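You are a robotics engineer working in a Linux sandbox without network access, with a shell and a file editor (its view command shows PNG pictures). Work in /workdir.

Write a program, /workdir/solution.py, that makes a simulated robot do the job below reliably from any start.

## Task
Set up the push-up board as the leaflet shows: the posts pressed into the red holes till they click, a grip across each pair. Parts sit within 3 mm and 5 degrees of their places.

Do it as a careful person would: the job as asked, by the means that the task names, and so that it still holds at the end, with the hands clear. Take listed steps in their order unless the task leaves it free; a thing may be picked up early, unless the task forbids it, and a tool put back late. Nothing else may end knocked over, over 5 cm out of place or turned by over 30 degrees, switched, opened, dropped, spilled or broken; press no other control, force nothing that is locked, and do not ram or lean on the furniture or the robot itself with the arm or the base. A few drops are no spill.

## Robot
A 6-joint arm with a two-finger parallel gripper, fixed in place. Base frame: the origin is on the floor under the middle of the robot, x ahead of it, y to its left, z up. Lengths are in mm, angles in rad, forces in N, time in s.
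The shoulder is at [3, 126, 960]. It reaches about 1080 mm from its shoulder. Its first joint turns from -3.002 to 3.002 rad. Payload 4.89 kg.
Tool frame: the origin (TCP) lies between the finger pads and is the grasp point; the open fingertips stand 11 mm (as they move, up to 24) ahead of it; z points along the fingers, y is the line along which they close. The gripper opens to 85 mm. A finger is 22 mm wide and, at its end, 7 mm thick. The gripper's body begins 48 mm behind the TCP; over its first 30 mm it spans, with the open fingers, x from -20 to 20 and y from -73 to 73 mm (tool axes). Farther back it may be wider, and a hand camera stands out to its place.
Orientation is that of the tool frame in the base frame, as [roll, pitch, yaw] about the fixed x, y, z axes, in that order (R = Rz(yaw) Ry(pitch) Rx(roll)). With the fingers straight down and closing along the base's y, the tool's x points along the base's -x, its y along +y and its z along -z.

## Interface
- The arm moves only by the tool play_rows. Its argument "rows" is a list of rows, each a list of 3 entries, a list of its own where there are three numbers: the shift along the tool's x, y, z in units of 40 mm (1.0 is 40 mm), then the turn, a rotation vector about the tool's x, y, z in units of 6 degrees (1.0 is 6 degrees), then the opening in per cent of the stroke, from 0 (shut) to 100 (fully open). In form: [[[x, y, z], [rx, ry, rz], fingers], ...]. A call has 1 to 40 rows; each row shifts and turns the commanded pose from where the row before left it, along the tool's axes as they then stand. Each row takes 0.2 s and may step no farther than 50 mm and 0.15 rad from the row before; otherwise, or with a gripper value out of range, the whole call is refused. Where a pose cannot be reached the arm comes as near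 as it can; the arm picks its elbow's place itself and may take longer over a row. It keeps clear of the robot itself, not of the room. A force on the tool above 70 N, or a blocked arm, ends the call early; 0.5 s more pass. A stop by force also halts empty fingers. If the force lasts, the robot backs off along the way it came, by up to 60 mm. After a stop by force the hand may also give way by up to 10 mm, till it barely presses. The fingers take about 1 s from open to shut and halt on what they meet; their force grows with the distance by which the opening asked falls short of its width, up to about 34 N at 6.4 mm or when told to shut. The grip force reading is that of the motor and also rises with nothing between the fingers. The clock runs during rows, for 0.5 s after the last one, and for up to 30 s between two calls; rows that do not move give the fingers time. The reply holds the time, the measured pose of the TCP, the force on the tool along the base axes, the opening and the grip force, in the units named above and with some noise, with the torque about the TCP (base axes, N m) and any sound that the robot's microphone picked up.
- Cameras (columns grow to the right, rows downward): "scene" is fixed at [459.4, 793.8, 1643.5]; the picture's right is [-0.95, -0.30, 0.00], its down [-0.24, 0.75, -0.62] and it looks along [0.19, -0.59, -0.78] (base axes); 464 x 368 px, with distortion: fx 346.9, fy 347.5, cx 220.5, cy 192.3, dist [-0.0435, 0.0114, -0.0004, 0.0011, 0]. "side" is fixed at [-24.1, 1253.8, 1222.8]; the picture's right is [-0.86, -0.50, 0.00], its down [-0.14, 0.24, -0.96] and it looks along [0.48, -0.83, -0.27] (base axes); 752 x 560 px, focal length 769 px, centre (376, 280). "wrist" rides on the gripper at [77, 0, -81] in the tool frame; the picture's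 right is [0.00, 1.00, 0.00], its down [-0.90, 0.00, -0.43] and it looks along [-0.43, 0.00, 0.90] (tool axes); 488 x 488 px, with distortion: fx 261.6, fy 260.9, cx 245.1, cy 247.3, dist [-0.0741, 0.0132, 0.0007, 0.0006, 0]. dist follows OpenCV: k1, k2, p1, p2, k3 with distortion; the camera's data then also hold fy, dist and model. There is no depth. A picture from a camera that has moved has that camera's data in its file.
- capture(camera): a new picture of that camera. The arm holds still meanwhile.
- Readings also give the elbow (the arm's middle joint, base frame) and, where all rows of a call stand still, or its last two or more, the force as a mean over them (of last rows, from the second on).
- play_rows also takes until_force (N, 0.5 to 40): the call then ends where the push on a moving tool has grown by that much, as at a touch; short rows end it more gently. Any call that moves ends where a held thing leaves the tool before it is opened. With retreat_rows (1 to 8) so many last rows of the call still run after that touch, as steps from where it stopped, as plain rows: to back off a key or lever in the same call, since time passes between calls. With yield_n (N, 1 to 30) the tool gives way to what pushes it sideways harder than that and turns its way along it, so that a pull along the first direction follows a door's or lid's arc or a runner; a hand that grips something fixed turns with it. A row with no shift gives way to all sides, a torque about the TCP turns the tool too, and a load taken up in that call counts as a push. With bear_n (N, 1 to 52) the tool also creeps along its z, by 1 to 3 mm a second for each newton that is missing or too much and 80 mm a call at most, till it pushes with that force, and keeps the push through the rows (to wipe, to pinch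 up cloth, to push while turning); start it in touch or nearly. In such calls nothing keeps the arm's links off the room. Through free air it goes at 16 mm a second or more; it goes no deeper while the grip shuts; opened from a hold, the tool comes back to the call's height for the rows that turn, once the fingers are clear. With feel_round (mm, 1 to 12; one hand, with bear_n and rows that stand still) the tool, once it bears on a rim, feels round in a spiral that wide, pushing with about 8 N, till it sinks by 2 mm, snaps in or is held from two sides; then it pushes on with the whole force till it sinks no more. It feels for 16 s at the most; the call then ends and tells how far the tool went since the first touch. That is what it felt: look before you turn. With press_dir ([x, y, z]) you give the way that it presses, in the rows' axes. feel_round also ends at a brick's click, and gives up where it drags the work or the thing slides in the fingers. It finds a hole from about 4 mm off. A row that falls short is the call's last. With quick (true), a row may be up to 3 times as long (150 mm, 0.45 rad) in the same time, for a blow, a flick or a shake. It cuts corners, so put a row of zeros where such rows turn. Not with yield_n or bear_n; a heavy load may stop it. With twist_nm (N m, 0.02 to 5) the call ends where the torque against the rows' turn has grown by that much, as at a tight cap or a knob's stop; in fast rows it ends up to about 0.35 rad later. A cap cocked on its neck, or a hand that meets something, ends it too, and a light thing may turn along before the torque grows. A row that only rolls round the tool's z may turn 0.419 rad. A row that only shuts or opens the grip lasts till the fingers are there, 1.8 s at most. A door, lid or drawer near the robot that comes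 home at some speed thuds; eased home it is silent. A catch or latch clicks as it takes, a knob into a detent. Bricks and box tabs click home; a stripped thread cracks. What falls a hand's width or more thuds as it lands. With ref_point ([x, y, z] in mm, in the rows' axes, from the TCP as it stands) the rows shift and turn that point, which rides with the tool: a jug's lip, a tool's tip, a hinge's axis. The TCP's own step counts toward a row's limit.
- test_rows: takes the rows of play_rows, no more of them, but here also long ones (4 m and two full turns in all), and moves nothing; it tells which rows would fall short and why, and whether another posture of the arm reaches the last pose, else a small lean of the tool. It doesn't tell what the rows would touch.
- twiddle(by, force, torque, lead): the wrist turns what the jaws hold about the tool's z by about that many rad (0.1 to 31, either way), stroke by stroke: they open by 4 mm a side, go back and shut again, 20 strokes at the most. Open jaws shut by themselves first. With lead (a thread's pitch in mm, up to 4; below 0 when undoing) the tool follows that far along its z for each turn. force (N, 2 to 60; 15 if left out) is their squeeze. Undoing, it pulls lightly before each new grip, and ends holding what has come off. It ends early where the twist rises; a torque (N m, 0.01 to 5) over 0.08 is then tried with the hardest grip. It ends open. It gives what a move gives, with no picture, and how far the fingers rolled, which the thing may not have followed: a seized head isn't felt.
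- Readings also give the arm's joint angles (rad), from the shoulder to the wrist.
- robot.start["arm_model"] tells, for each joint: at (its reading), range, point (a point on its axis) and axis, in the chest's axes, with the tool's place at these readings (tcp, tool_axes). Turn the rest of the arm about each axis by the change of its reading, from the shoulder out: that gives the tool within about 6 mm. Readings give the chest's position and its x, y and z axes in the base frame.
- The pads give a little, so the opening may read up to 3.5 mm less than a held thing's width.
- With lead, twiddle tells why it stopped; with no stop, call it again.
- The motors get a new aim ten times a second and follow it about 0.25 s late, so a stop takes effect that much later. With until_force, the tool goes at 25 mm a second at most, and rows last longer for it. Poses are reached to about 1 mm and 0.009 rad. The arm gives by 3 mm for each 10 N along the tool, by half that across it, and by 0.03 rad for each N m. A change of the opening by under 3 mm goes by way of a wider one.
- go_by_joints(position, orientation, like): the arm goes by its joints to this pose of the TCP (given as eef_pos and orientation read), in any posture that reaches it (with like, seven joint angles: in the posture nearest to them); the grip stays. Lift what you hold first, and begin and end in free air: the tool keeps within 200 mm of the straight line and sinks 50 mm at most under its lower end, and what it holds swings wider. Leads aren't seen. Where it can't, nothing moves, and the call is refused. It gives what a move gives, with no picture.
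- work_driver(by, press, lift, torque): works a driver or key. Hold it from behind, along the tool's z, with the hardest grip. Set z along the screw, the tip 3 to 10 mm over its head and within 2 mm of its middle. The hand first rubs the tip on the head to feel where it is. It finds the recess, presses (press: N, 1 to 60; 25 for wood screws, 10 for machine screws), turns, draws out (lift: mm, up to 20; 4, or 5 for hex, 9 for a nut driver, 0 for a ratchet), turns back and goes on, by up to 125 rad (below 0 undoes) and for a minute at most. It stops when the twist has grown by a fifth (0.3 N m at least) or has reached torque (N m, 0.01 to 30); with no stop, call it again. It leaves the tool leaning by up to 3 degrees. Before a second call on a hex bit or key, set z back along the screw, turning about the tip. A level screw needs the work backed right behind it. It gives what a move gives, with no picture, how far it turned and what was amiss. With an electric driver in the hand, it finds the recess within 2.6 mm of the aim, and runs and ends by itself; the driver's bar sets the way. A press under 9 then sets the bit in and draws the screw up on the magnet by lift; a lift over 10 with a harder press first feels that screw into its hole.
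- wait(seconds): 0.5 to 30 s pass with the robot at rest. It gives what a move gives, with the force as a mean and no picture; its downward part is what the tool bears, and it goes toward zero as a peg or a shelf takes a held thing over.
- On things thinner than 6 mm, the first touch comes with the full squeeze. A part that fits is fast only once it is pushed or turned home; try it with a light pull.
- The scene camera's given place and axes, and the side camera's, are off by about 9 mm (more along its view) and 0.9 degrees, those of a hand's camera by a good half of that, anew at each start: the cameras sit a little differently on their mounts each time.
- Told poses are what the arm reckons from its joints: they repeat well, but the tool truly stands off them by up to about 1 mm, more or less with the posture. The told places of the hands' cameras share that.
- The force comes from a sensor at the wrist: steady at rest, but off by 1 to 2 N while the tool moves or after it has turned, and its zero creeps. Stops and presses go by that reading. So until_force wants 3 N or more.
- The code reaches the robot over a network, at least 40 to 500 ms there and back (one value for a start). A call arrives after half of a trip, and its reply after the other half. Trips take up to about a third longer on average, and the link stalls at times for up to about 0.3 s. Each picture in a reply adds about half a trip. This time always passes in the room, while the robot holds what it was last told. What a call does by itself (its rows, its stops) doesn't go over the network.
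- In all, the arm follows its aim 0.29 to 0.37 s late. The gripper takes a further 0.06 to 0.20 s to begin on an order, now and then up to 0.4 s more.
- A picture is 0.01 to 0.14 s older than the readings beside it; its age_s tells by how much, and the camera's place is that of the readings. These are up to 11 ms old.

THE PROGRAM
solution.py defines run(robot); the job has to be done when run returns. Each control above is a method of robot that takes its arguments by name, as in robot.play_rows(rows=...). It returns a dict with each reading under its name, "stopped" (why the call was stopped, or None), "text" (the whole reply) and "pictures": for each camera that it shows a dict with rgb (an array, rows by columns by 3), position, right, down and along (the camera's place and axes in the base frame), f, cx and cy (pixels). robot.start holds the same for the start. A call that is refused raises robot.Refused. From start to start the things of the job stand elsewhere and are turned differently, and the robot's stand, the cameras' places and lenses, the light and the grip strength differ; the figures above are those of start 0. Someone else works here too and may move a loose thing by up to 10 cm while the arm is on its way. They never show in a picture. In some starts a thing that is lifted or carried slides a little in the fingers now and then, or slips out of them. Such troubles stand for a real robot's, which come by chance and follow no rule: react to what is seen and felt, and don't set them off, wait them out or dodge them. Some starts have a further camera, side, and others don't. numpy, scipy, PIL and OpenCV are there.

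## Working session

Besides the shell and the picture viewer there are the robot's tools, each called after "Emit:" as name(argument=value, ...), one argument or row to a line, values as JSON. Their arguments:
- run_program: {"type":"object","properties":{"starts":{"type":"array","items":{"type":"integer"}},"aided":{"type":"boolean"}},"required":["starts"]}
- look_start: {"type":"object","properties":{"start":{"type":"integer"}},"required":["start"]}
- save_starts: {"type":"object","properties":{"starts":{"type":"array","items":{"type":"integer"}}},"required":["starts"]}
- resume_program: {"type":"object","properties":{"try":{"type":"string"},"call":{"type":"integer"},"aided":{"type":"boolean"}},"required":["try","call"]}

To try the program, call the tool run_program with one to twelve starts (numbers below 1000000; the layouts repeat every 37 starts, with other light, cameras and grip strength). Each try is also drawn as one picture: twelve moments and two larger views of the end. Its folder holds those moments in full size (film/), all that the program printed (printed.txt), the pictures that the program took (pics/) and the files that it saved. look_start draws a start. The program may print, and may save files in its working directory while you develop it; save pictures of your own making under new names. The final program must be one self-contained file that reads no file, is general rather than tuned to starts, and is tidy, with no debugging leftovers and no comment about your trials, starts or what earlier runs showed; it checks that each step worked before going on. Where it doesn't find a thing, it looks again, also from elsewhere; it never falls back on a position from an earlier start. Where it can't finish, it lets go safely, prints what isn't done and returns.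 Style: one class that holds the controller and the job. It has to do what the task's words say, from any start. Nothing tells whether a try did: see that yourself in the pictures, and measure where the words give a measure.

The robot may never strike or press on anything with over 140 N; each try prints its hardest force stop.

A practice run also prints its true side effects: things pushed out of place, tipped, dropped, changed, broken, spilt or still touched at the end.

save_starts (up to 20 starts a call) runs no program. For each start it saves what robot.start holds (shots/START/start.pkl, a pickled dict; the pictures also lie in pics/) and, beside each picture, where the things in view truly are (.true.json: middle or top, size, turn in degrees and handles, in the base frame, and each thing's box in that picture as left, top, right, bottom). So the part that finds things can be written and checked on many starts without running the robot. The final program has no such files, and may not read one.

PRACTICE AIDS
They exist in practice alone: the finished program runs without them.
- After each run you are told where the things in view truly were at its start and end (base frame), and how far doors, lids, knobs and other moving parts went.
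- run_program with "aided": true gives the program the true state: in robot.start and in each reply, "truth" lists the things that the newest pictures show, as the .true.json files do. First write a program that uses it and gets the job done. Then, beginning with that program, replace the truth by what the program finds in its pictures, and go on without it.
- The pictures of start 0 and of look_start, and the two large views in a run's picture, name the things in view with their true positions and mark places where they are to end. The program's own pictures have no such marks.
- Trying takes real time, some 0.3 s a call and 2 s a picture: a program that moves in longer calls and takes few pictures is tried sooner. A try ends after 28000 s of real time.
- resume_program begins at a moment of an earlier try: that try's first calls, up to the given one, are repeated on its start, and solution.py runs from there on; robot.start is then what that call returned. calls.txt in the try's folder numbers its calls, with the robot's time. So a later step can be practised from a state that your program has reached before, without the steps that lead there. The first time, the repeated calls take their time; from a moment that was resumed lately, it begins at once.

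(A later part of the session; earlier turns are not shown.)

```bash
cd /workdir && cat src/f_job.py src/z_dev.py; cat lib.py
```

```text
# ---------------------------------------------------------------- the job

NOMINAL_BOARD_HEIGHT = 764.0    # a first guess; the height is then measured
# Where the hand goes to look round: place in the board's frame, yaw and lean.
FRONT_VIEWS = [((-60, -330, 305), 0, 0), ((-70, -60, 235), 0.5, -0.45),
               ((-110, 140, 235), -0.3, 0.2), ((-40, 340, 285), 0, 0)]
CORNER_VIEWS = [((170, 380, 210), -0.5, 0.1), ((-60, 300, 215), -1.57, -0.3)]
OTHER_VIEWS = [((-130, 330, 190), 0.6, -0.3), ((90, 420, 170), -1.2, 0), ((40, 60, 190), 0, -0.1),
               ((-130, -150, 190), -0.6, -0.3), ((140, -400, 190), 0.6, 0), ((-80, -420, 190), 0, -0.3)]
APPROACH_OPENING = 56.0
LIKE_ENOUGH = 0.33
MAX_TRIES = 6


class BoardAssembler:
    """Controls the arm and does the job. A step that goes wrong raises RuntimeError."""

    def __init__(self, robot):
        self.robot = robot
        self.reading = robot.start
        self.aim = self.measured()
        self.opening = STROKE
        self.heard = ''
        self.arm = measure_arm(robot.start, self.aim)
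        self.mount = inverse(self.aim) @ make_view(robot.start['pictures']['wrist']).told
        self.correction = None
        self.board = self.leaflet = self.rack = self.table_limits = None
        self.loose = []
        self.held = None
        self.steps = leaflet_steps()

    # ------------------------------------------------------------ moving

    def measured(self):
        return pose(self.reading['eef_pos'],
                    Rotation.from_euler('xyz', self.reading['orientation']).as_matrix())

    def play(self, hands, pressing=False, **options):
        """Runs the hand through these poses. Tells whether it went all the way."""
        for first in range(0, len(hands), 40):
            rows = []
            for hand in hands[first:first + 40]:
                step, self.aim = inverse(self.aim) @ hand, hand
                rows.append([(step[:3, 3] / 40).tolist(), (np.degrees(rotation_vector(step)) / 6).tolist(),
                             float(100 * self.opening / STROKE)])
            self.reading = self.robot.play_rows(rows=rows, **options)
            text = self.reading['text']
            self.heard += ' '.join(line for line in text.splitlines() if line.startswith('heard'))
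            halted = bool(self.reading['stopped']) or 'out of reach' in text
            if halted or not pressing:
                self.aim = self.measured()
            if halted:
                return False
        return True

    def follow(self, hands, **options):
        if not self.play(hands, **options):
            raise RuntimeError(self.reading['stopped'] or 'the arm fell short')

    def line(self, *corners, step=30.0):
        """Poses along straight lines from where the hand is."""
        ends = [self.aim, *corners]
        return np.concatenate([sweep(self.arm, start, end, step, straight=True)
                               for start, end in zip(ends, ends[1:])])

    def set_fingers(self, opening):
        self.opening = opening
        self.play([self.aim] * 2)

    def holds(self, kind):
        return abs(self.reading['opening'] - kind.width) < 6 and self.reading['finger_force'] > 10

    # ------------------------------------------------------------ planning

    @property
    def table_height(self):
        return self.board[2, 3] - BOARD_SIZE[2]

    def placed(self):
        return [SimpleNamespace(kind=step.kind, frame=self.board @ step.seat)
                for step in self.steps if step.done]

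    def obstacles(self, skip=None):
        """Rounded boxes: pose, half size, rounding, and what a mm of room from each is worth."""
        boxes = [(pose((self.table_height - 500) * Z), (3000, 3000, 500), 0, 4),
                 (self.board @ pose(-BOARD_SIZE[2] / 2 * Z), BOARD_SIZE / 2, 0, 3)]
        if self.table_limits is not None:
            boxes.append((pose((self.table_limits[1] - 500) * Y), (3000, 500, 3000), 10, 1))
        if self.leaflet is not None:
            half = np.array([LEAFLET_WIDTH / 2, LEAFLET_LENGTH / 2, 60])
            boxes.append((self.leaflet @ leaflet_sheet() @ pose(half * [0, 1, 1]), half, 5, 1))
            boxes.append((self.leaflet @ pose(LEAFLET_DEPTH / 2 * X), (LEAFLET_DEPTH / 2, half[0], 3), 3, 1))
        if self.rack is not None:
            boxes.append((self.rack[0] @ pose(-10 * Z), (*self.rack[1], 11), 0, 2))
        return boxes + [(part.frame @ pose(part.kind.middle), part.kind.half, part.kind.rounding, 1)
                        for part in self.loose + self.placed() if part is not skip]

    def room(self, hands, opening, load=None, skip=None):
        """How far arm, hand and load stay from everything at each pose; below 0 is no good."""
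        hands = np.reshape(hands, (-1, 4, 4))
        balls = gripper_balls(opening)
        if load is not None:
            balls = np.r_[balls, np.c_[apply(load.frame, load.kind.balls[:, :3]), load.kind.balls[:, 3]]]
        links, radii, spare = arm_balls(self.arm, hands)
        centres = np.concatenate(
            [hands[:, None, :3, 3] + balls[:, :3] @ hands[:, :3, :3].transpose(0, 2, 1), links], 1)
        radii = np.r_[balls[:, 3], radii]
        least = np.full(len(hands), np.inf)
        for frame, half, rounding, worth in self.obstacles(skip):
            gaps = box_distance(apply(inverse(frame), centres), half) - rounding - radii
            least = np.minimum(least, worth * gaps.min(1))
        reached = (spare > 6) & (np.abs(wrist_roll(self.arm, hands)) < self.arm.roll_limit)
        return np.where(reached, least, -100.0)

    def awkwardness(self, stages, openings, skip=None):
        """A cost for each way of passing through the stages; infinite where one doesn't fit."""
        room = np.min([self.room(hands, opening, skip=skip) for hands, opening in zip(stages, openings)], 0)
        spare = np.min([arm_balls(self.arm, hands)[2] for hands in stages], 0)
        cost = (1.5 * np.maximum(20 - room, 0) + 0.5 * np.maximum(35 - spare, 0)
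                + 3 * np.abs(wrist_roll(self.arm, stages[0])))
        return np.where(room > 2, cost, np.inf)

    def over_table(self, points):
        """How far inside the table's edges these points lie."""
        front, low, high = self.table_limits
        return np.min([points[..., 0] - front, points[..., 1] - low, high - points[..., 1]], 0)

    def routes(self, target):
        """Ways to the target as lists of corners, the low and short ones first."""
        start = self.aim
        inward = [unit((self.arm.base - hand[:3, 3]) * [1, 1, 0]) for hand in (start, target)]
        top = max(start[2, 3], target[2, 3])
        options = []
        for rise, pull, detour in product((0, 30, 65, 110, 170, 240), (0, 0.8), (0, 70, 150, -70, -150)):
            ends = [pose((top + rise - hand[2, 3]) * (Z + pull * way)) @ hand
                    for hand, way in zip((start, target), inward)]
            if detour:
                between = sweep(self.arm, *ends, 20)
                aside = unit(np.cross(Z, (ends[1] - ends[0])[:3, 3]))
                ends.insert(1, pose(detour * aside) @ between[(len(between) - 1) // 2])
            options.append((rise + 10 * pull + 0.3 * abs(detour), ends + [target]))
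        if abs(start[2, 3] - target[2, 3]) > 1:
            options.append((-1, [target]))
        return [corners for _, corners in sorted(options, key=lambda option: option[0])]

    def travel(self, target):
        """Goes to the target by a way with room on all sides, and with a load, over the table."""
        def room(hands):
            width = self.held.kind.width if self.held else self.opening
            least = self.room(hands, width, self.held)
            if self.held:
                return np.minimum(least, self.over_table(np.reshape(hands, (-1, 4, 4))[:, :3, 3]) - 10)
            return least

        def legs(corners, step):
            ends = [self.aim, *corners]
            return [sweep(self.arm, start, end, step) for start, end in zip(ends, ends[1:])
                    if np.abs(end - start).max() > 1e-6 or end is target]

        best, least = None, -np.inf
        ends = np.array([self.aim, target])
        at_ends = room(ends)
        for corners in self.routes(target):
            hands = np.concatenate(legs(corners, 15))
            away = np.linalg.norm(hands[:, None, :3, 3] - ends[:, :3, 3], axis=2)
            wanted = np.minimum((at_ends - 2 + 0.15 * away).min(1), 22 if self.held else 35)
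            spare = room(hands) - wanted
            if spare.min() > least and (spare + np.maximum(wanted, 0) * 0.6).min() > -1:
                best, least = corners, spare.min()
            if least >= 0:
                break
        if best is None:
            raise RuntimeError('no free way for the arm')
        self.follow(np.concatenate([np.r_[leg, leg[-1:]] for leg in legs(best, 40)])[:-1])

    def lead_in(self, hands, part):
        """The poses from which the open hand comes to these grasps: aloft, and just before."""
        before = hands @ pose(-40 * Z)
        balls = gripper_balls(APPROACH_OPENING)
        lowest = (before[:, 2, 3:] + before[:, 2, :3] @ balls[:, :3].T - balls[:, 3]).min(1)
        clear = max(self.table_height + 102, apply(part.frame, part.kind.outline)[:, 2].max() + 12)
        aloft = before.copy()
        aloft[:, 2, 3] += np.maximum(clear - lowest, 0)
        return aloft, before

    def pick_costs(self, part, hands):
        aloft, before = self.lead_in(hands, part)
        stages = [hands, hands, (hands + before) / 2, before, aloft, pose(45 * Z) @ hands]
        wide, shut = APPROACH_OPENING, part.kind.width
        return self.awkwardness(stages, [wide, shut, wide, wide, wide, shut], skip=part)

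    def best_placing(self, kind, in_hand, seat, skip=None):
        """The cost and the spin about the seat's axis with which the hand best puts a part there."""
        hands = np.array([seat @ turn(Z, spin) @ inverse(in_hand) for spin in kind.spins])
        stages = [hands, pose(45 * Z) @ hands, hands @ pose(-40 * Z)]
        costs = self.awkwardness(stages, [APPROACH_OPENING, kind.width, APPROACH_OPENING], skip)
        return costs.min() + 30 * np.arccos(np.clip(-hands[0, 2, 2], -1, 1)), kind.spins[costs.argmin()]

    def best_grasp(self, part, seat=None, skip=None):
        """The cost and pose of the best grasp, from which the part can go to the seat if given."""
        hands, leans = grasps(part.kind, part.frame)
        costs = self.pick_costs(part, hands) + 30 * leans
        best = (np.inf, None)
        for index in np.argsort(costs):
            if costs[index] >= best[0]:
                break
            cost = costs[index]
            if seat is not None:
                cost += self.best_placing(part.kind, inverse(hands[index]) @ part.frame, seat, part)[0]
            if cost < best[0]:
                best = (cost, hands[index])
        return best

    # ------------------------------------------------------------ looking

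    def look(self):
        view = make_view(self.robot.capture(camera='wrist')['pictures']['wrist'])
        view.hand = view.told @ inverse(self.mount)
        if self.correction is not None:
            view.pose = view.told @ self.correction
        hide_gripper(view, view.hand, self.reading['opening'])
        return view

    def look_from(self, vantages):
        """Pictures from places over the board, drawn in toward the robot where need be."""
        views = []
        for place, yaw, lean in vantages:
            hand = self.board @ pose(place, yaw * Z) @ turn(Y, -lean) @ DOWN
            inward = unit((self.arm.base - hand[:3, 3]) * [1, 1, 0])
            for shift in range(0, 300, 25):
                nearer = pose(shift * inward) @ hand
                if self.room(nearer, self.opening)[0] > 30 and arm_balls(self.arm, nearer[None])[2][0] > 20:
                    self.travel(nearer)
                    views.append(self.look())
                    break
        return views

    def find_board(self):
        sightings = [spot_board(make_view(picture), NOMINAL_BOARD_HEIGHT)
                     for picture in self.robot.start['pictures'].values()]
        for place in ((480, 200, 1150), (430, -150, 1150), (330, 480, 1150), (600, 150, 1200), None):
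            self.board, count = max(sightings, key=lambda sighting: sighting[1])
            if count >= (7 if place else 1):
                return
            if place:
                self.follow(self.line(pose((place[2] - self.aim[2, 3]) * Z) @ self.aim, pose(place) @ DOWN))
                sightings.append(spot_board(self.look(), NOMINAL_BOARD_HEIGHT))
        raise RuntimeError('the board is not to be seen')

    def map_room(self, views):
        """Finds the board, the table's edges, the leaflet and the rack."""
        board, count = max((spot_board(view, self.board[2, 3]) for view in views),
                           key=lambda sighting: sighting[1])
        if not count:
            raise RuntimeError('the board is not to be seen')
        if any(step.done for step in self.steps):
            self.board = fit_pose(views, board_edges, board, [5, 5, 0, 0, 0, 0.02])
        else:
            self.correction, self.board = calibrate(views, board)
            for view in views:
                view.pose = view.told @ self.correction
        self.table_limits = front, low, high = table_edges(views, self.board)
        self.rack = spot_rack(views, (front + 10, front + 600, low + 30, high - 10), self.table_height + 16)
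        stances = [pose(self.table_height * Z, angle * Z) for angle in np.arange(-0.24, 0.25, 0.03)]
        area = (self.board[0, 3] + 60, front + 520, low + 300, high - 100)
        rough = scan(views, [view.free for view in views], leaflet_edges, stances, area,
                     self.table_height + 60, 1, blur=1.5)[0][1]
        self.leaflet = fit_pose(views, leaflet_edges, rough, [8, 8, 0, 0, 0, 0.03])

    def note_part(self, views, kind, rough):
        """Adds a part to the loose ones, if it truly is there and isn't known yet."""
        frame = refit(views, kind, rough)
        if kind is POST and stands(kind, frame):
            frame = refit(views, kind, frame)
        alike = likeness(views, kind, frame)
        if 0.15 < alike < 0.5:
            askew = refit(views, kind, frame, free=True)
            if likeness(views, kind, askew) > alike + 0.12:
                frame, alike = askew, likeness(views, kind, askew)
        middle = middle_of(kind, frame)
        known = any(np.linalg.norm(middle_of(part.kind, part.frame) - middle) < 30
                    for part in self.loose + self.placed())
        if alike > LIKE_ENOUGH and not known and self.over_table(middle) > -5:
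            self.loose.append(SimpleNamespace(kind=kind, frame=frame, alike=alike))

    def missing(self, kind):
        return (sum(step.kind is kind and not step.done for step in self.steps)
                - sum(part.kind is kind for part in self.loose))

    def find_parts(self, views):
        self.loose = []
        views = [masked(view, [leaflet_hull(self.leaflet)]) for view in views]
        table, top = self.table_height, self.board[2, 3]
        for height, view in product((table, top), views):
            for rough in spot_grips(view, height + GRIP_HALF[2]) if self.missing(GRIP) > 0 else []:
                self.note_part(views, GRIP, rough)
        front, low, high = self.table_limits
        corners = apply(self.board, box_corners(-BOARD_SIZE / 2, BOARD_SIZE / 2))
        whole = (front, front + 620, low, high)
        on_board = np.c_[corners.min(0), corners.max(0)][:2].ravel()
        angles = np.arange(24) * np.pi / 12
        for area, stances in ((whole, [pose((table + 2) * Z)]), (on_board, [pose(top * Z)]),
                              (whole, [lying_post(angle, table) for angle in angles]),
                              (on_board, [lying_post(angle, top) for angle in angles])):
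            if self.missing(POST) > 0:
                level = middle_of(POST, stances[0])[2]
                for _, rough in scan(views, [view.free for view in views], post_edges, stances, area,
                                     level, 14, step=3.0 if len(stances) == 1 else 4.0, blur=1.2):
                    self.note_part(views, POST, rough)

    def survey(self):
        """Looks over the whole table, and again from elsewhere if parts are missing."""
        self.set_fingers(STROKE)
        views = self.look_from(FRONT_VIEWS)
        if self.leaflet is None:
            self.map_room(views)
        views += self.look_from(CORNER_VIEWS)
        self.map_room(views)
        self.find_parts(views)
        if self.missing(POST) > 0 or self.missing(GRIP) > 0:
            self.find_parts(self.look_from(OTHER_VIEWS) + views)

    def check_part(self, part):
        """Looks at a part from where the hand is, and updates its pose."""
        view = self.look()
        frame = refit([view], part.kind, part.frame)
        if likeness([view], part.kind, frame) < LIKE_ENOUGH:
            raise RuntimeError(f'the {part.kind.name} is no longer where it was')
        part.frame = frame

    def check_board(self, view):
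        """Updates the board's pose from the rings that a close view shows."""
        parts = self.placed() + self.loose
        outlines = [apply(part.frame, part.kind.outline) for part in parts]
        if self.held:
            outlines.append(apply(view.hand @ self.held.frame, self.held.kind.outline))
        view = masked(view, outlines)
        about = pose((*view.hand[:2, 3], self.board[2, 3]))
        board = fit_pose([view], board_edges, self.board, [4, 4, 0.7, 0, 0, 0.01], about,
                         reaches=(8, 6, 4, 3, 2, 1.5))
        share, count = support([view], board_edges, board)
        if share < 0.4 and count > 15:
            raise RuntimeError('the board is no longer where it was')
        return board

    def check_held(self, view):
        """Updates how the held part sits between the fingers."""
        kind, expected = self.held.kind, view.hand @ self.held.frame
        best = (0.0, None)
        for lean, slide in product((0, 0.2, -0.2), (0, 7, -7, 14, -14)):
            rough = view.hand @ turn(Y, lean) @ self.held.frame @ pose(slide * kind.axis)
            frame = fit_pose([view], kind.edges, rough, [4, 0.7, 4, 0.015, 0.1, 0.015], view.hand,
                             reaches=(9, 7, 5, 3, 2, 2, 1.5))
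            best = max(best, (support([view], kind.edges, frame)[0], frame), key=lambda fit: fit[0])
            if best[0] > 0.5:
                break
        if best[0] < 0.25:
            raise RuntimeError(f'the {kind.name} is not seen in the fingers')
        self.held.frame = inverse(view.hand) @ best[1]

    # ------------------------------------------------------------ handling

    def pick(self, part, hand):
        grasp = inverse(part.frame) @ hand
        self.opening = APPROACH_OPENING
        self.travel(self.lead_in(hand[None], part)[0][0])
        self.check_part(part)
        hand = part.frame @ grasp
        if not np.isfinite(self.pick_costs(part, hand[None])[0]):
            raise RuntimeError(f'no room to take the {part.kind.name}')
        self.follow(self.line(self.lead_in(hand[None], part)[1][0], hand, step=8), until_force=8)
        self.check_part(part)
        self.set_fingers(0)
        if not self.holds(part.kind):
            raise RuntimeError(f'the fingers did not close on the {part.kind.name}')
        self.loose = [other for other in self.loose if other is not part]
        in_hand = inverse(self.aim) @ part.frame
        in_hand[1, 3] -= apply(in_hand, part.kind.hold)[1]
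        self.held = SimpleNamespace(kind=part.kind, frame=in_hand)
        self.follow(self.line(pose(45 * Z) @ self.aim, step=12))

    def let_go(self):
        """Opens the fingers and draws the hand back."""
        part = SimpleNamespace(kind=self.held.kind, frame=self.measured() @ self.held.frame)
        self.held = None
        self.set_fingers(APPROACH_OPENING)
        aloft, before = self.lead_in(self.aim[None], part)
        self.follow(self.line(before[0], aloft[0], step=15))
        return part

    def line_up(self, step):
        """Brings the held part just over its seat. Gives the hand's pose with the part home."""
        kind, board = step.kind, self.board
        for _ in range(4):
            seat = board @ step.seat
            if kind is POST:
                axis = self.held.frame[:3, 2]
                self.held.frame[:3, :3] = np.c_[unit(np.cross(Y, axis)), np.cross(axis, unit(np.cross(Y, axis))), axis]
            home = self.home_pose(kind, seat)
            over = pose((kind.depth + 22) * Z) @ home
            if np.abs(over - self.aim)[:3, 3].max() > 30 or np.abs(over - self.aim)[:3, :3].max() > 0.3:
                self.travel(over)
            else:
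                self.follow(self.line(over, step=10))
            view = self.look()
            self.check_held(view)
            board = self.check_board(view)
            home = self.home_pose(kind, board @ step.seat, view.hand)
            change = inverse(view.hand) @ pose((kind.depth + 22) * Z) @ home
            if np.linalg.norm(change[:3, 3]) < 4 and np.linalg.norm(rotation_vector(change)) < 0.04:
                self.aim = view.hand
                return home
        raise RuntimeError(f'the {kind.name} does not stay put in the fingers')

    def home_pose(self, kind, seat, near=None):
        """The hand's pose with the held part on its seat: the handiest, or the nearest to `near`."""
        if near is None:
            cost, spin = self.best_placing(kind, self.held.frame, seat)
            if not np.isfinite(cost):
                raise RuntimeError(f'the {kind.name} cannot be put in as it is held')
        else:
            now = inverse(seat) @ near @ self.held.frame
            spin = np.arctan2(now[1, 0] - now[0, 1], now[0, 0] + now[1, 1])
            spin = spin if kind is POST else np.pi * np.round(spin / np.pi)
        return seat @ turn(Z, spin) @ inverse(self.held.frame)

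    def press_home(self, step):
        kind = step.kind
        home = self.line_up(step)
        self.follow(self.line(pose((kind.depth + 5) * Z) @ home, step=10))
        self.heard = ''
        for force in (12, 25):
            self.play(self.line(pose(-0.6 * force * Z) @ home, step=4), pressing=True, until_force=force)
            short = self.measured()[2, 3] - home[2, 3]
            if 'snap' in self.heard or short > 0.6 * kind.depth:
                break
        if short > 3:
            self.play(self.line(pose((kind.depth + 10) * Z) @ home, step=8))
            raise RuntimeError(f'the {kind.name} stopped {short:.0f} mm short of its seat')
        self.play(self.line(pose(0.5 * Z) @ self.measured(), step=5))
        self.let_go()
        step.done = True

    def do_step(self, step):
        if self.held is None:
            seat = self.board @ step.seat
            plans = [(*self.best_grasp(part, seat), part) for part in self.loose if part.kind is step.kind]
            if not plans:
                raise RuntimeError(f'no loose {step.kind.name} is to be seen')
            cost, hand, part = min(plans, key=lambda plan: plan[0])
            if hand is None:
                raise RuntimeError(f'no {step.kind.name} can be taken')
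            self.pick(part, hand)
        self.press_home(step)

    def recover(self):
        if self.held is not None and self.holds(self.held.kind):
            return
        self.held = None
        self.set_fingers(APPROACH_OPENING)
        self.play(self.line(pose(60 * Z) @ self.aim))
        self.survey()

    def run(self):
        self.find_board()
        self.survey()
        for step in self.steps:
            while not step.done and step.tries < 3 and all(need.done for need in step.needs):
                step.tries += 1
                try:
                    self.do_step(step)
                except RuntimeError as trouble:
                    print(f'{step.name}: {trouble}')
                    self.recover()
        self.look_from(FRONT_VIEWS[2:3])
        undone = [step.name for step in self.steps if not step.done]
        print('not done: ' + ', '.join(undone) if undone else 'the board is set up')


def run(robot):
    BoardAssembler(robot).run()

# ---- dev only
import time as _t, traceback as _tb, pickle as _pk
np.set_printoptions(suppress=True, linewidth=220, precision=2)
_log=open('dev.txt','w'); _rec=[]
def _say(*a): print(*a,file=_log,flush=True)
_STD=('time','eef_pos','orientation','ft_force','moment','opening','finger_force','joint angles','elbow','chest position','chest axes',"joints allow a turn about the tool's z of",'mean force')
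def _pp(T): return f"{T[:3,3].round(1)} rv{np.degrees(rotation_vector(T)).round(1)}"
class _Proxy:
    def __init__(s,r): s.r=r; s.start=r.start; s.Refused=r.Refused; s.n=0; s.truth={}; s.np=0
    def __getattr__(s,name):
        def f(**k):
            r=getattr(s.r,name)(**k); s.n+=1
            if name=='capture':
                now={(t['name'][-4:],)+tuple(int(x) for x in t['centre'])+(int(t['tilt']),):t for t in r.get('truth',[]) if 'tilt' in t}
                new=[k for k in now if k not in s.truth]; s.truth.update(now)
                _say(f'  #{s.n} capture',new or '')
            else:
                ex=[x[:170] for x in r['text'].split('\n') if x.split(':')[0] not in _STD]
                _say(f"  #{s.n} t{r['time']} n{len(k.get('rows',[]))} {({a:b for a,b in k.items() if a!='rows'}) or ''} {r['eef_pos']} F{r['ft_force']} w{r['opening']} g{r['finger_force']}",*ex)
            return r
        return f
def _wrap(name,after=None):
    f=getattr(BoardAssembler,name)
    def g(self,*a,**k):
        t=_t.process_time()
        try: r=f(self,*a,**k)
        except RuntimeError as e: _say(f'!! {name}: {e}'); raise
        if after: _say(f'{name} [{_t.process_time()-t:.1f}s]',after(self,r,*a))
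        return r
    setattr(BoardAssembler,name,g)
def _part(p): return f"{p.kind.name} {middle_of(p.kind,p.frame).round(1)} ax{(p.frame[:3,:3]@p.kind.axis).round(2)} {getattr(p,'alike',0):.2f}"
_last={}
_sup=support
def support(*a):
    r=_sup(*a); _last[a[1].__name__]=r; return r
_wrap('map_room',lambda s,r,*a:f"board {_pp(s.board)} leaflet {apply(s.leaflet,[96.5,0,0]).round()} lim {np.array(s.table_limits).round()} corr {s.correction[:3,3].round(1)}")
_wrap('find_parts',lambda s,r,*a:' | '.join(_part(p) for p in s.loose))
_wrap('check_part',lambda s,r,p:f"{_part(p)} {np.array(_last[p.kind.edges.__name__])}")
_wrap('check_board',lambda s,r,v:f"d{(apply(r,apply(inverse(s.board),v.hand[:3,3]))-v.hand[:3,3]).round(1)} {np.array(_last['board_edges'])}")
_wrap('check_held',lambda s,r,v:f"{_part(s.held)} {np.array(_last[s.held.kind.edges.__name__])}")
_wrap('pick',lambda s,r,p,h:f"held {_part(s.held)} pointing {h[:3,2].round(2)}")
_wrap('line_up',lambda s,r,st:f"home {r[:3,3].round(1)}")
_wrap('do_step',lambda s,r,st:f"=== {st.name} done {st.done}")
_look=BoardAssembler.look
def _l(self):
    v=_look(self)
    _rec.append(dict(n=self.robot.n,opening=self.reading['opening'],hand=v.hand,pose=v.pose,board=self.board,held=self.held and (self.held.kind.name,self.held.frame.copy()),loose=[(p.kind.name,p.frame) for p in self.loose],done=[x.done for x in self.steps],leaflet=self.leaflet,rack=self.rack,limits=self.table_limits))
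    return v
BoardAssembler.look=_l
def run(robot):
    try: BoardAssembler(_Proxy(robot)).run()
    except Exception: _say(_tb.format_exc()); print(_tb.format_exc()[-600:])
    _pk.dump(_rec,open('rec.pkl','wb')); _say('cpu',_t.process_time())
import pickle, glob, time, json
for f in ('a_head','b_geo','c_vision','d_arm','e_parts','f_job'): exec(open(f'/workdir/src/{f}.py').read())
np.set_printoptions(suppress=True,linewidth=200)
def load(run):
    L=pickle.load(open(run+'/log.pkl','rb')); V=[]; T={}
    for r in L:
        for t in r['truth']: T[(t['name'],tuple(t['centre']))]=t
        if 'wrist' not in r['pictures'] or 'eef_pos' not in r: continue
        v=make_view(r['pictures']['wrist']); v.hand=pose(r['eef_pos'],Rotation.from_euler('xyz',r['orientation']).as_matrix()); v.opening=r['opening']
        hide_gripper(v,v.hand,v.opening); V.append(v)
    return L,V,list(T.values())
def draw(v,items,s=2,crop=None,g=0.7):
    im=(255*(v.rgb[...,::-1]/255.)**g).astype(np.uint8); im=cv2.resize(im,None,fx=s,fy=s,interpolation=cv2.INTER_CUBIC)
    m=cv2.resize(v.free,None,fx=s,fy=s,interpolation=cv2.INTER_NEAREST); cv2.drawContours(im,cv2.findContours(m,cv2.RETR_LIST,cv2.CHAIN_APPROX_NONE)[0],-1,(255,0,255),1)
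    for e,T in items:
        p,_=e(apply(inverse(T),v.pose[:3,3]))
        for u in project(v,apply(T,p)): cv2.circle(im,tuple(np.rint((u+.5)*s-.5).astype(int).tolist()),1,(0,255,0),-1)
    if crop is not None:
        x,y,w,h=[int(k*s) for k in crop]; im=np.pad(im,((600,600),(600,600),(0,0)))[y+600:y+h+600,x+600:x+w+600]
    return im
def setup(run):
    L,V,T=load(run)
    b=max([spot_board(v,764) for v in V],key=lambda s:s[1])[0]
    c,b=calibrate(V[1:],b)
    for v in V: v.pose=v.told@c
    return V,T,b,c
def pic(f):
    p=json.load(open(f[:-4]+'.json')); p['rgb']=cv2.imread(f)[...,::-1]; return make_view(p)
MOUNT=pose((77,0,-81.2),(-0.3487,-0.3487,1.5417))
```

Emit:
run_program(
  starts=[6],
  aided=true,
)

```text
start 6: the program ran to its end; ended at 212 s after 119 calls; force stops 0; side effects: none; picture: runs/007_start6/film.png
truly, at the start (base frame, mm): handle grip middle [481.0, -183.0, 757.0], turned 139.0 degrees; handle grip middle [737.0, -194.0, 757.0], turned -78.0 degrees; handle post middle [442.0, 208.0, 784.0], turned 52.0 degrees; handle post middle [418.0, 524.0, 784.0], turned -102.0 degrees; handle post middle [432.0, 431.0, 784.0], turned -61.0 degrees; handle post middle [730.0, 449.0, 784.0], turned -141.0 degrees; push-up board middle [580.0, 200.0, 752.0], turned -90.0 degrees
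truly, at the end (base frame, mm): handle grip middle [578.0, 443.0, 836.0], turned -180.0 degrees; handle grip middle [578.0, -43.0, 836.0], turned 0.0 degrees; handle post middle [524.0, 443.0, 790.0], turned 64.0 degrees; handle post middle [634.0, 443.0, 790.0], turned -117.0 degrees; handle post middle [634.0, -43.0, 790.0], turned -106.0 degrees; handle post middle [524.0, -43.0, 790.0], turned 159.0 degrees; push-up board middle [579.0, 200.0, 752.0], turned -90.0 degrees
truly, parts that move: light switch rocker turns from -7 (shut) to 7 (open) degrees: 7 at the start, 7 to 7 on the way, 7 at the end
right grip: stopped in row 2: the held thing left the tool; the commanded pose is now the measured one
the board is set up
```

```bash
cd /workdir && cat runs/007_start6/dev.txt | cut -c1-260
```

```text
  #1 t1.3 n2  [335.0, 339.4, 1016.4] F[-0.1, -0.2, 0.2] w85.3 g0.0
  #2 t4.8 n14  [526.6, -164.8, 1069.6] F[-0.3, 0.6, -0.5] w85.3 g0.2
  #3 capture [('grip', 481, -183, 757, 0), ('grip', 737, -194, 757, 0), ('post', 442, 208, 784, 0), ('post', 418, 524, 784, 0), ('post', 432, 431, 784, 0), ('post', 730, 449, 784, 0)]
  #4 t7.4 n7  [516.0, 105.2, 998.4] F[-0.4, -0.8, -0.9] w85.3 g0.1
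  #5 capture [('oard', 580, 200, 752, 0), ('flet', 844, 136, 873, 0)]
  #6 t10.8 n12  [476.2, 305.3, 1000.2] F[0.0, 0.0, 0.0] w85.3 g0.0
  #7 capture 
  #8 t13.1 n6  [545.7, 506.1, 1048.6] F[-0.2, -0.1, -0.6] w85.3 g0.0
  #9 capture 
map_room [1.6s] board [578.9 201.8 766.3] rv[ 0.  0. -0.] leaflet [846. 137. 742.] lim [ 384. -438.  602.] corr [-1.2  1.6 -2.4]
  #10 t16.7 n5  [711.1, 549.0, 976.4] F[0.1, 0.0, -0.5] w85.3 g0.1
  #11 capture 
  #12 t19.5 n9  [518.5, 501.9, 979.7] F[0.4, 0.3, -1.6] w85.3 g0.0
  #13 capture 
map_room [2.0s] board [578.8 200.3 764.5] rv[ 0.  0. -0.] leaflet [846. 135. 740.] lim [ 384. -440.  600.] corr [-2.1  0.9 -0.9]
find_parts [2.8s] grip [ 736.4 -193.7  757. ] ax[ 0.21 -0.98 -0.  ] 0.70 | grip [ 480.  -182.7  756.9] ax[ 0.75 -0.66 -0.01] 0.75 | post [730.1 448.9 782.4] ax[-0.01  0.    1.  ] 0.62 | post [417.2 524.  784.3] ax[ 0.   -0.01  1.  ] 0.55 | post [442.  208.1 78
  #14 t29.8 n18  [417.2, 523.9, 861.8] F[-0.5, 0.3, 0.4] w56.4 g0.1
  #15 capture 
check_part [0.1s] post [417.6 525.1 783.2] ax[ 0.   -0.01  1.  ] 0.55 [ 0.57 76.  ]
  #16 t33.4 n8 {'until_force': 8} [417.7, 523.9, 799.8] F[0.3, 0.8, -0.1] w56.4 g0.1
  #17 capture 
check_part [0.1s] post [418.2 525.9 782.5] ax[ 0. -0.  1.] 0.55 [ 0.51 69.  ]
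  #18 t35.2 n2  [417.6, 523.9, 799.7] F[-0.3, 0.2, -0.2] w35.4 g30.9
  #19 t36.7 n4  [417.9, 523.6, 845.0] F[0.0, 0.2, -0.9] w35.4 g30.6
pick [0.2s] held post [-1.8 -0.  17.2] ax[-0.  0. -1.] 0.00 pointing [-0.    0.01 -1.  ]
  #20 t38.7 n6  [632.2, 442.0, 846.6] F[0.2, -0.3, -0.7] w35.4 g30.9
  #21 capture [('post', 633, 442, 831, 0)]
check_held [0.1s] post [-0.9  0.7 16.6] ax[-0.01 -0.   -1.  ] 0.00 [ 0.22 57.  ]
check_board [0.0s] d[0.9 1.  0.2] [  0.86 105.  ]
line_up [0.2s] home [634.2 442.9 807.2]
  #22 t40.4 n2  [634.2, 442.7, 830.6] F[0.1, 0.2, -1.0] w35.4 g30.8
  #23 t43.0 n8 {'until_force': 12} [633.9, 443.1, 805.6] F[0.1, 0.3, 0.7] w35.4 g30.4 heard: snap stopped in row 8: the force on the tool changed by as much as was asked; the commanded pose now lies on the row's line, as far along as the tool got
  #24 t44.0 n1  [633.9, 443.1, 805.6] F[0.1, 0.2, 0.4] w35.4 g31.2
  #25 t45.5 n2  [633.9, 443.2, 805.6] F[0.0, 0.1, 0.4] w56.1 g0.1
  #26 t47.2 n5  [633.4, 443.1, 864.6] F[0.3, 0.2, -0.2] w56.1 g0.1
do_step [1.3s] === far left post done True
  #27 t51.2 n12  [441.5, 209.4, 863.7] F[-0.3, -0.1, 0.1] w56.1 g0.1
  #28 capture [('post', 634, 443, 790, 0)]
check_part [0.1s] post [442.4 209.  783.2] ax[0. 0. 1.] 0.59 [ 0.59 78.  ]
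  #29 t54.8 n10 {'until_force': 8} [442.9, 209.4, 799.4] F[0.4, 0.3, -0.1] w56.1 g0.1
  #30 capture 
check_part [0.0s] post [442.7 209.1 783.2] ax[0. 0. 1.] 0.59 [ 0.54 69.  ]
  #31 t56.9 n2  [442.8, 209.4, 799.5] F[0.0, 0.4, 0.5] w35.7 g30.9
  #32 t58.4 n4  [442.4, 209.1, 844.2] F[-0.2, 0.1, -1.0] w35.7 g30.8
pick [0.2s] held post [ 0.2 -0.  16.3] ax[-0.  0. -1.] 0.00 pointing [-0. -0. -1.]
  #33 t60.6 n7  [523.3, 443.9, 846.9] F[-0.1, -0.1, -0.5] w34.7 g31.1
  #34 capture [('post', 523, 443, 824, 0)]
check_held [0.0s] post [ 0.4  0.5 22.4] ax[-0. -0. -1.] 0.00 [ 0.51 54.  ]
check_board [0.0s] d[ 0.2  0.8 -0.2] [ 0.9 98. ]
  #35 t61.9 n1  [525.8, 443.1, 852.9] F[-0.3, 0.4, -0.5] w34.3 g31.2
  #36 capture [('post', 526, 443, 830, 0)]
check_held [0.2s] post [ 0.1  0.7 23.7] ax[-0.01 -0.01 -1.  ] 0.00 [ 0.28 61.  ]
check_board [0.0s] d[ 0.1  0.8 -0.3] [  0.9 101. ]
line_up [0.4s] home [524.2 443.4 813.9]
  #37 t63.5 n2  [523.6, 443.2, 836.8] F[-0.2, 0.3, -0.1] w34.3 g31.2
  #38 t66.2 n8 {'until_force': 12} [523.9, 443.3, 813.3] F[0.0, -0.1, 0.7] w34.3 g30.7 heard: snap stopped in row 8: the force on the tool changed by as much as was asked; the commanded pose now lies on the row's line, as far along as the tool got
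  #39 t67.1 n1  [523.8, 443.3, 813.3] F[0.0, -0.4, 0.3] w34.3 g31.0
  #40 t68.6 n2  [523.9, 443.3, 813.3] F[-0.2, -0.1, 0.0] w56.4 g0.0
  #41 t70.2 n4  [523.4, 443.1, 865.0] F[-0.1, 0.4, -0.7] w56.4 g0.1
do_step [1.3s] === near left post done True
  #42 t75.0 n20  [481.4, -183.4, 862.7] F[0.8, -0.3, -1.0] w56.4 g0.1
  #43 capture [('post', 524, 443, 790, 0), ('oard', 579, 200, 752, 0)]
check_part [0.1s] grip [ 481.6 -182.7  756.2] ax[ 0.75 -0.66 -0.  ] 0.75 [  0.78 126.  ]
  #44 t80.0 n13 {'until_force': 8} [481.5, -181.7, 766.3] F[0.1, 0.1, 0.1] w56.4 g0.0
  #45 capture 
check_part [0.1s] grip [ 481.5 -182.6  757.2] ax[ 0.75 -0.66 -0.  ] 0.75 [  0.58 110.  ]
  #46 t82.0 n2  [481.4, -181.8, 766.5] F[-0.2, 0.3, 0.0] w34.0 g31.3
  #47 t83.6 n4  [481.1, -182.0, 811.3] F[0.0, 0.2, -1.7] w34.0 g30.9
pick [0.2s] held grip [-0.7  0.   9.3] ax[-1.  0. -0.] 0.00 pointing [-0.  0. -1.]
  #48 t88.5 n21  [577.4, 442.9, 883.4] F[-0.8, 0.2, -0.4] w34.0 g31.3
  #49 capture [('grip', 578, 443, 873, 1)]
check_held [0.0s] grip [-1.6  0.8  9.8] ax[-1. -0.  0.] 0.00 [ 0.67 96.  ]
check_board [0.0s] d[-0.2  0.3 -0.1] [  0.91 110.  ]
line_up [0.1s] home [577.1 442.3 847.1]
  #50 t90.0 n2  [577.0, 441.8, 866.6] F[-0.3, 0.3, 0.3] w34.0 g30.4
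  #51 t92.4 n7 {'until_force': 12} [577.2, 442.5, 846.0] F[-0.3, 0.5, 0.7] w34.0 g31.4 stopped in row 7: the force on the tool changed by as much as was asked; the commanded pose now lies on the row's line, as far along as the tool got
  #52 t94.1 n4 {'until_force': 25} [577.2, 442.4, 845.7] F[-0.5, -0.5, 0.6] w34.0 g30.6 stopped in row 4: the force on the tool changed by as much as was asked; the commanded pose now lies on the row's line, as far along as the tool got
  #53 t95.1 n1  [577.2, 442.4, 845.7] F[0.0, -0.7, -0.5] w34.0 g29.8
  #54 t96.6 n2  [576.7, 442.3, 845.6] F[-0.1, 0.2, -0.5] w56.1 g0.1
  #55 t98.2 n4  [576.4, 442.2, 885.6] F[0.3, 0.0, -0.8] w56.1 g0.1
do_step [0.4s] === left grip done True
  #56 t101.4 n9  [432.0, 431.6, 861.7] F[-0.2, 0.1, 0.2] w56.1 g0.1
  #57 capture [('grip', 578, 443, 836, 0)]
check_part [0.0s] post [431.9 432.3 783.3] ax[ 0.01 -0.01  1.  ] 0.50 [ 0.52 75.  ]
  #58 t105.0 n8 {'until_force': 8} [432.1, 432.0, 799.4] F[-0.4, 0.3, 0.3] w56.1 g0.0
  #59 capture 
check_part [0.1s] post [432.3 432.6 782.8] ax[ 0. -0.  1.] 0.50 [ 0.59 69.  ]
  #60 t107.0 n2  [432.1, 432.1, 799.7] F[-0.7, 0.1, 0.6] w36.0 g31.4
  #61 t108.6 n4  [431.5, 431.6, 844.5] F[-0.2, 0.4, -0.5] w36.0 g30.9
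pick [0.2s] held post [-0.5 -0.  16.9] ax[ 0.    0.01 -1.  ] 0.00 pointing [-0.    0.01 -1.  ]
  #62 t112.0 n13  [632.3, -42.4, 845.4] F[0.2, 0.3, -1.3] w36.0 g30.9
  #63 capture [('post', 632, -42, 830, 0)]
check_held [0.0s] post [-0.6  0.9 17.1] ax[-0.01  0.   -1.  ] 0.00 [ 0.52 59.  ]
check_board [0.0s] d[1.2 0.5 0.1] [  0.89 119.  ]
line_up [0.1s] home [634.  -42.7 807.6]
  #64 t113.4 n2  [634.4, -42.0, 831.2] F[0.7, 0.2, -1.0] w36.0 g30.7
  #65 t116.0 n8 {'until_force': 12} [634.5, -42.8, 805.7] F[0.5, -0.5, 0.9] w36.0 g30.4 heard: snap stopped in row 8: the force on the tool changed by as much as was asked; the commanded pose now lies on the row's line, as far along as the tool got
  #66 t117.0 n1  [634.5, -42.8, 805.7] F[0.1, -0.6, 0.2] w36.0 g30.8
  #67 t118.5 n2  [634.7, -42.8, 805.7] F[0.3, -0.2, 0.4] w56.4 g0.1
  #68 t120.3 n5  [633.7, -43.6, 864.4] F[0.4, -0.3, -0.6] w56.4 g0.0
do_step [0.8s] === far right post done True
  #69 t124.9 n17  [731.0, 449.8, 864.7] F[-0.5, -0.5, 1.3] w56.4 g0.0
  #70 capture [('post', 634, -43, 790, 0), ('flet', 1084, 200, 873, 0)]
check_part [0.0s] post [730.5 450.7 782.2] ax[-0.  0.  1.] 0.62 [ 0.61 77.  ]
  #71 t128.7 n10 {'until_force': 8} [730.6, 450.2, 797.5] F[-0.6, 0.3, 0.2] w56.4 g0.0
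  #72 capture 
check_part [0.0s] post [730.9 451.5 782.2] ax[0. 0. 1.] 0.62 [ 0.66 68.  ]
  #73 t130.7 n2  [730.5, 449.7, 798.0] F[-0.4, 0.8, 0.6] w36.0 g31.4
  #74 t132.2 n4  [730.5, 449.8, 842.8] F[-0.1, 0.6, -0.7] w36.0 g30.7
pick [0.2s] held post [-1.5  0.  15.8] ax[-0.01 -0.   -1.  ] 0.00 pointing [ 0.01 -0.   -1.  ]
  #75 t136.6 n18  [523.6, -42.7, 844.9] F[0.5, 0.4, -1.5] w36.0 g31.0
  #76 capture [('post', 523, -43, 831, 0)]
check_held [0.2s] post [ 0.3  0.8 15.1] ax[-0.02 -0.   -1.  ] 0.00 [ 0.28 59.  ]
check_board [0.0s] d[ 0.9  0.3 -0.1] [ 0.9 84. ]
line_up [0.2s] home [524.5 -42.8 805.4]
  #77 t138.2 n2  [524.8, -42.4, 828.5] F[0.1, 0.1, -1.2] w36.0 g30.8
  #78 t140.7 n8 {'until_force': 12} [524.0, -42.7, 804.5] F[0.5, -0.4, 1.6] w36.0 g30.9 heard: snap stopped in row 8: the force on the tool changed by as much as was asked; the commanded pose now lies on the row's line, as far along as the tool got
  #79 t141.7 n1  [524.1, -42.7, 804.5] F[0.8, -0.2, 0.3] w36.0 g30.7
  #80 t143.2 n2  [524.0, -42.7, 804.4] F[1.1, -0.1, -0.1] w56.4 g0.0
  #81 t145.0 n5  [523.5, -42.4, 865.6] F[0.9, -0.1, -0.6] w56.4 g0.0
do_step [0.9s] === near right post done True
  #82 t148.4 n13  [736.5, -195.0, 861.0] F[1.1, 0.0, -1.2] w56.4 g0.1
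  #83 capture [('post', 524, -43, 790, 0)]
check_part [0.1s] grip [ 737.1 -194.5  756.5] ax[ 0.2  -0.98 -0.  ] 0.70 [  0.85 125.  ]
  #84 t153.2 n12 {'until_force': 8} [737.3, -194.5, 766.7] F[-0.1, 0.1, 0.4] w56.4 g0.0
  #85 capture 
check_part [0.1s] grip [ 737.1 -194.2  757.2] ax[ 0.2  -0.98 -0.  ] 0.70 [  0.65 117.  ]
  #86 t155.3 n2  [737.3, -194.5, 766.8] F[-0.1, -0.4, -0.2] w34.0 g31.3
  #87 t156.8 n4  [736.6, -194.3, 811.8] F[0.2, -0.1, -0.4] w27.5 g1.2
pick [0.2s] held grip [0.3 0.  9.6] ax[-1. -0.  0.] 0.00 pointing [-0.  0. -1.]
  #88 t157.9 n16  [736.5, -194.2, 819.7] F[-1.1, -0.2, 2.2] w0.0 g22.6 stopped in row 2: the held thing left the tool; the commanded pose is now the measured one
!! line_up: stopped in row 2: the held thing left the tool; the commanded pose is now the measured one
!! do_step: stopped in row 2: the held thing left the tool; the commanded pose is now the measured one
  #89 t159.8 n2  [736.7, -194.2, 817.4] F[0.0, 0.2, -0.2] w56.1 g0.0
  #90 t161.0 n2  [736.5, -194.1, 877.9] F[0.3, -0.2, -0.5] w56.4 g0.0
  #91 t162.7 n2  [736.6, -194.1, 877.5] F[-0.1, -0.2, -0.5] w85.3 g0.0
  #92 t165.5 n10  [518.5, -130.1, 1069.2] F[-0.6, -0.3, 0.9] w85.3 g0.0
  #93 capture [('grip', 738, -194, 757, 0)]
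  #94 t168.1 n7  [509.3, 140.6, 1000.0] F[-0.8, -0.6, 1.0] w85.3 g0.0
  #95 capture 
  #96 t171.1 n10  [468.8, 339.9, 999.5] F[-0.5, 0.2, 1.4] w85.3 g0.2
  #97 capture 
  #98 t173.3 n6  [538.4, 541.0, 1049.0] F[-0.9, 0.0, 0.6] w85.3 g0.0
  #99 capture 
  #100 t175.4 n5  [711.1, 547.7, 973.6] F[-0.1, 0.3, 1.2] w85.3 g0.0
  #101 capture 
  #102 t178.2 n9  [518.3, 500.5, 977.4] F[0.6, 0.1, -0.2] w85.3 g0.0
  #103 capture 
map_room [2.1s] board [577.4 200.3 764.5] rv[ 0.   0.  -0.1] leaflet [845. 137. 740.] lim [ 382. -440.  600.] corr [-2.1  0.9 -0.9]
find_parts [0.1s] grip [ 736.4 -193.6  757.3] ax[ 0.21 -0.98 -0.  ] 0.63
  #104 t185.3 n19  [739.1, -194.2, 862.5] F[0.2, -0.1, -0.4] w56.4 g0.1
  #105 capture 
check_part [0.1s] grip [ 737.4 -194.4  756.3] ax[ 0.19 -0.98 -0.  ] 0.63 [  0.85 124.  ]
  #106 t190.2 n13 {'until_force': 8} [737.6, -193.9, 766.1] F[-0.4, -0.3, 0.2] w56.1 g0.0
  #107 capture 
check_part [0.1s] grip [ 737.4 -194.6  757.2] ax[ 0.19 -0.98  0.  ] 0.63 [  0.6 110. ]
  #108 t192.2 n2  [737.9, -193.8, 766.6] F[-0.5, -0.1, 0.8] w34.0 g30.8
  #109 t193.7 n4  [737.2, -193.3, 811.8] F[-0.6, -0.4, -1.2] w34.0 g30.6
pick [0.2s] held grip [-0.7  0.   9.4] ax[-1.   -0.01 -0.  ] 0.00 pointing [-0.  0. -1.]
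  #110 t197.8 n16  [577.1, -42.0, 882.1] F[-1.3, -0.1, 0.5] w34.0 g30.7
  #111 capture [('grip', 577, -42, 872, 0)]
check_held [0.0s] grip [-1.6  1.1 10.2] ax[-1.    0.   -0.01] 0.00 [ 0.61 93.  ]
check_board [0.0s] d[ 1.4  0.7 -0.2] [ 0.91 90.  ]
line_up [0.1s] home [577.1 -42.8 847.4]
  #112 t199.2 n2  [577.3, -43.0, 866.6] F[-1.0, -0.1, 0.7] w34.0 g30.7
  #113 t201.5 n7 {'until_force': 12} [577.8, -42.8, 846.0] F[0.0, 0.0, 1.2] w34.0 g30.4 stopped in row 7: the force on the tool changed by as much as was asked; the commanded pose now lies on the row's line, as far along as the tool got
  #114 t203.1 n4 {'until_force': 25} [577.8, -42.9, 845.6] F[0.3, 0.2, 0.6] w34.0 g30.9 stopped in row 4: the force on the tool changed by as much as was asked; the commanded pose now lies on the row's line, as far along as the tool got
  #115 t204.1 n1  [577.8, -42.8, 845.6] F[-0.1, -0.1, -0.1] w34.0 g30.2
  #116 t205.6 n2  [577.4, -43.0, 845.7] F[0.0, -0.2, -0.4] w56.1 g0.0
  #117 t207.1 n4  [578.3, -42.6, 885.6] F[0.1, 0.1, -1.2] w56.1 g0.1
do_step [0.3s] === right grip done True
  #118 t211.1 n16  [467.6, 341.2, 998.3] F[0.1, -0.6, -0.5] w56.1 g0.0
  #119 capture [('grip', 578, -43, 836, 0)]
cpu 15.355200439
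```

View /workdir/runs/007_start6/film.png

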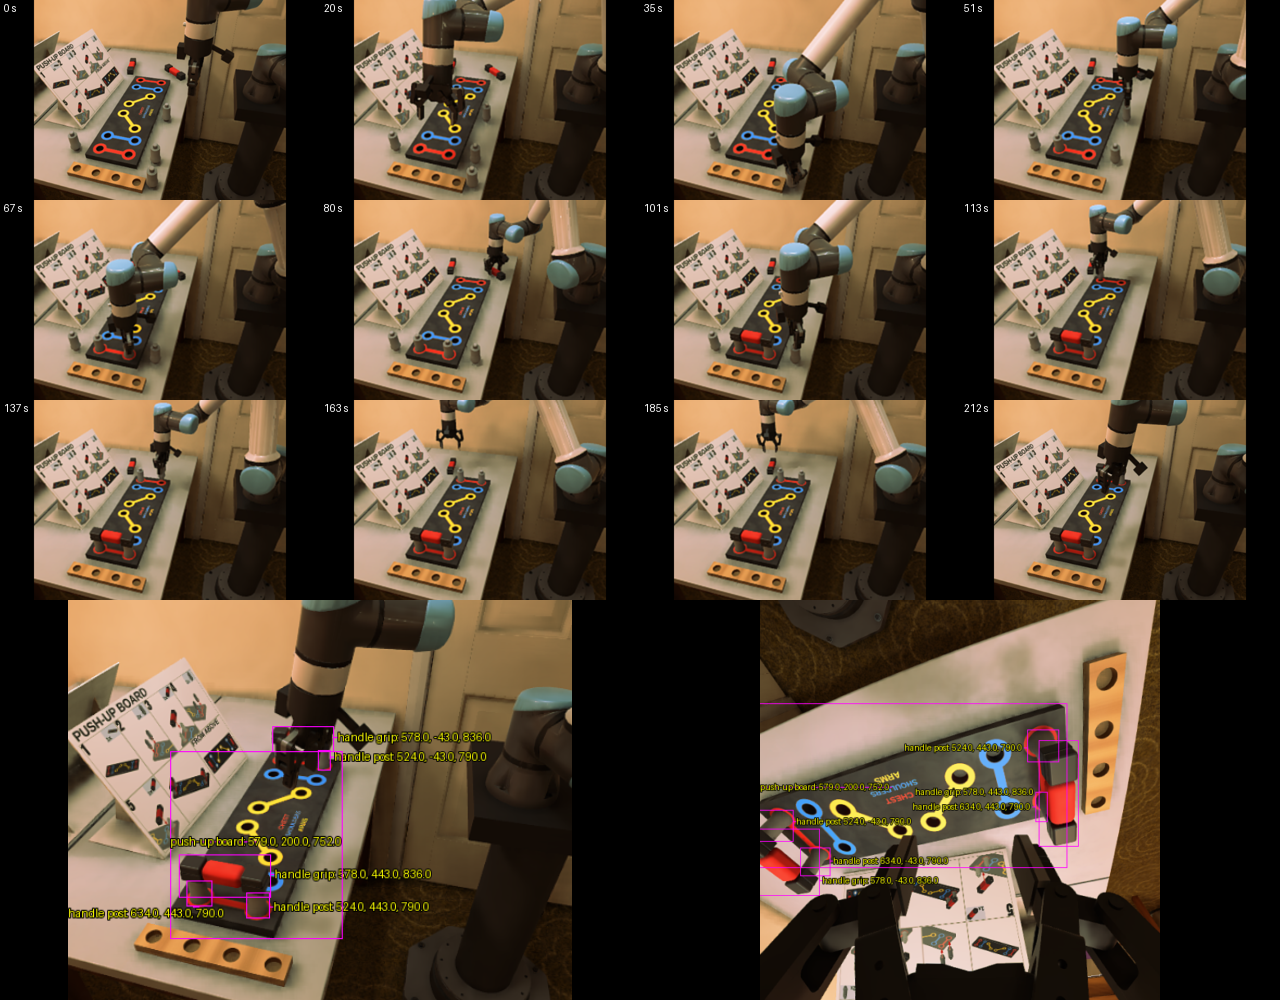

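```bash
cd /workdir && ls v | head -80; ls runs/007_start6 runs/007_start6/pics | head -60; cat runs/007_start6/printed.txt | tail -5
```

```text
a.png
s1.png
s2.png
w1.png
runs/007_start6:
calls.txt
dev.txt
film
film.png
pics
printed.txt
rec.pkl
solution.py

runs/007_start6/pics:
000_scene.json
000_scene.png
000_side.json
000_side.png
000_wrist.json
000_wrist.png
003_wrist.json
003_wrist.png
006_wrist.json
006_wrist.png
008_wrist.json
008_wrist.png
011_wrist.json
011_wrist.png
013_wrist.json
013_wrist.png
016_wrist.json
016_wrist.png
019_wrist.json
019_wrist.png
021_wrist.json
021_wrist.png
026_wrist.json
026_wrist.png
036_wrist.json
036_wrist.png
038_wrist.json
038_wrist.png
043_wrist.json
043_wrist.png
046_wrist.json
046_wrist.png
055_wrist.json
055_wrist.png
057_wrist.json
057_wrist.png
063_wrist.json
063_wrist.png
073_wrist.json
073_wrist.png
075_wrist.json
075_wrist.png
080_wrist.json
080_wrist.png
089_wrist.json
089_wrist.png
092_wrist.json
092_wrist.png
097_wrist.json
right grip: stopped in row 2: the held thing left the tool; the commanded pose is now the measured one
the board is set up
```

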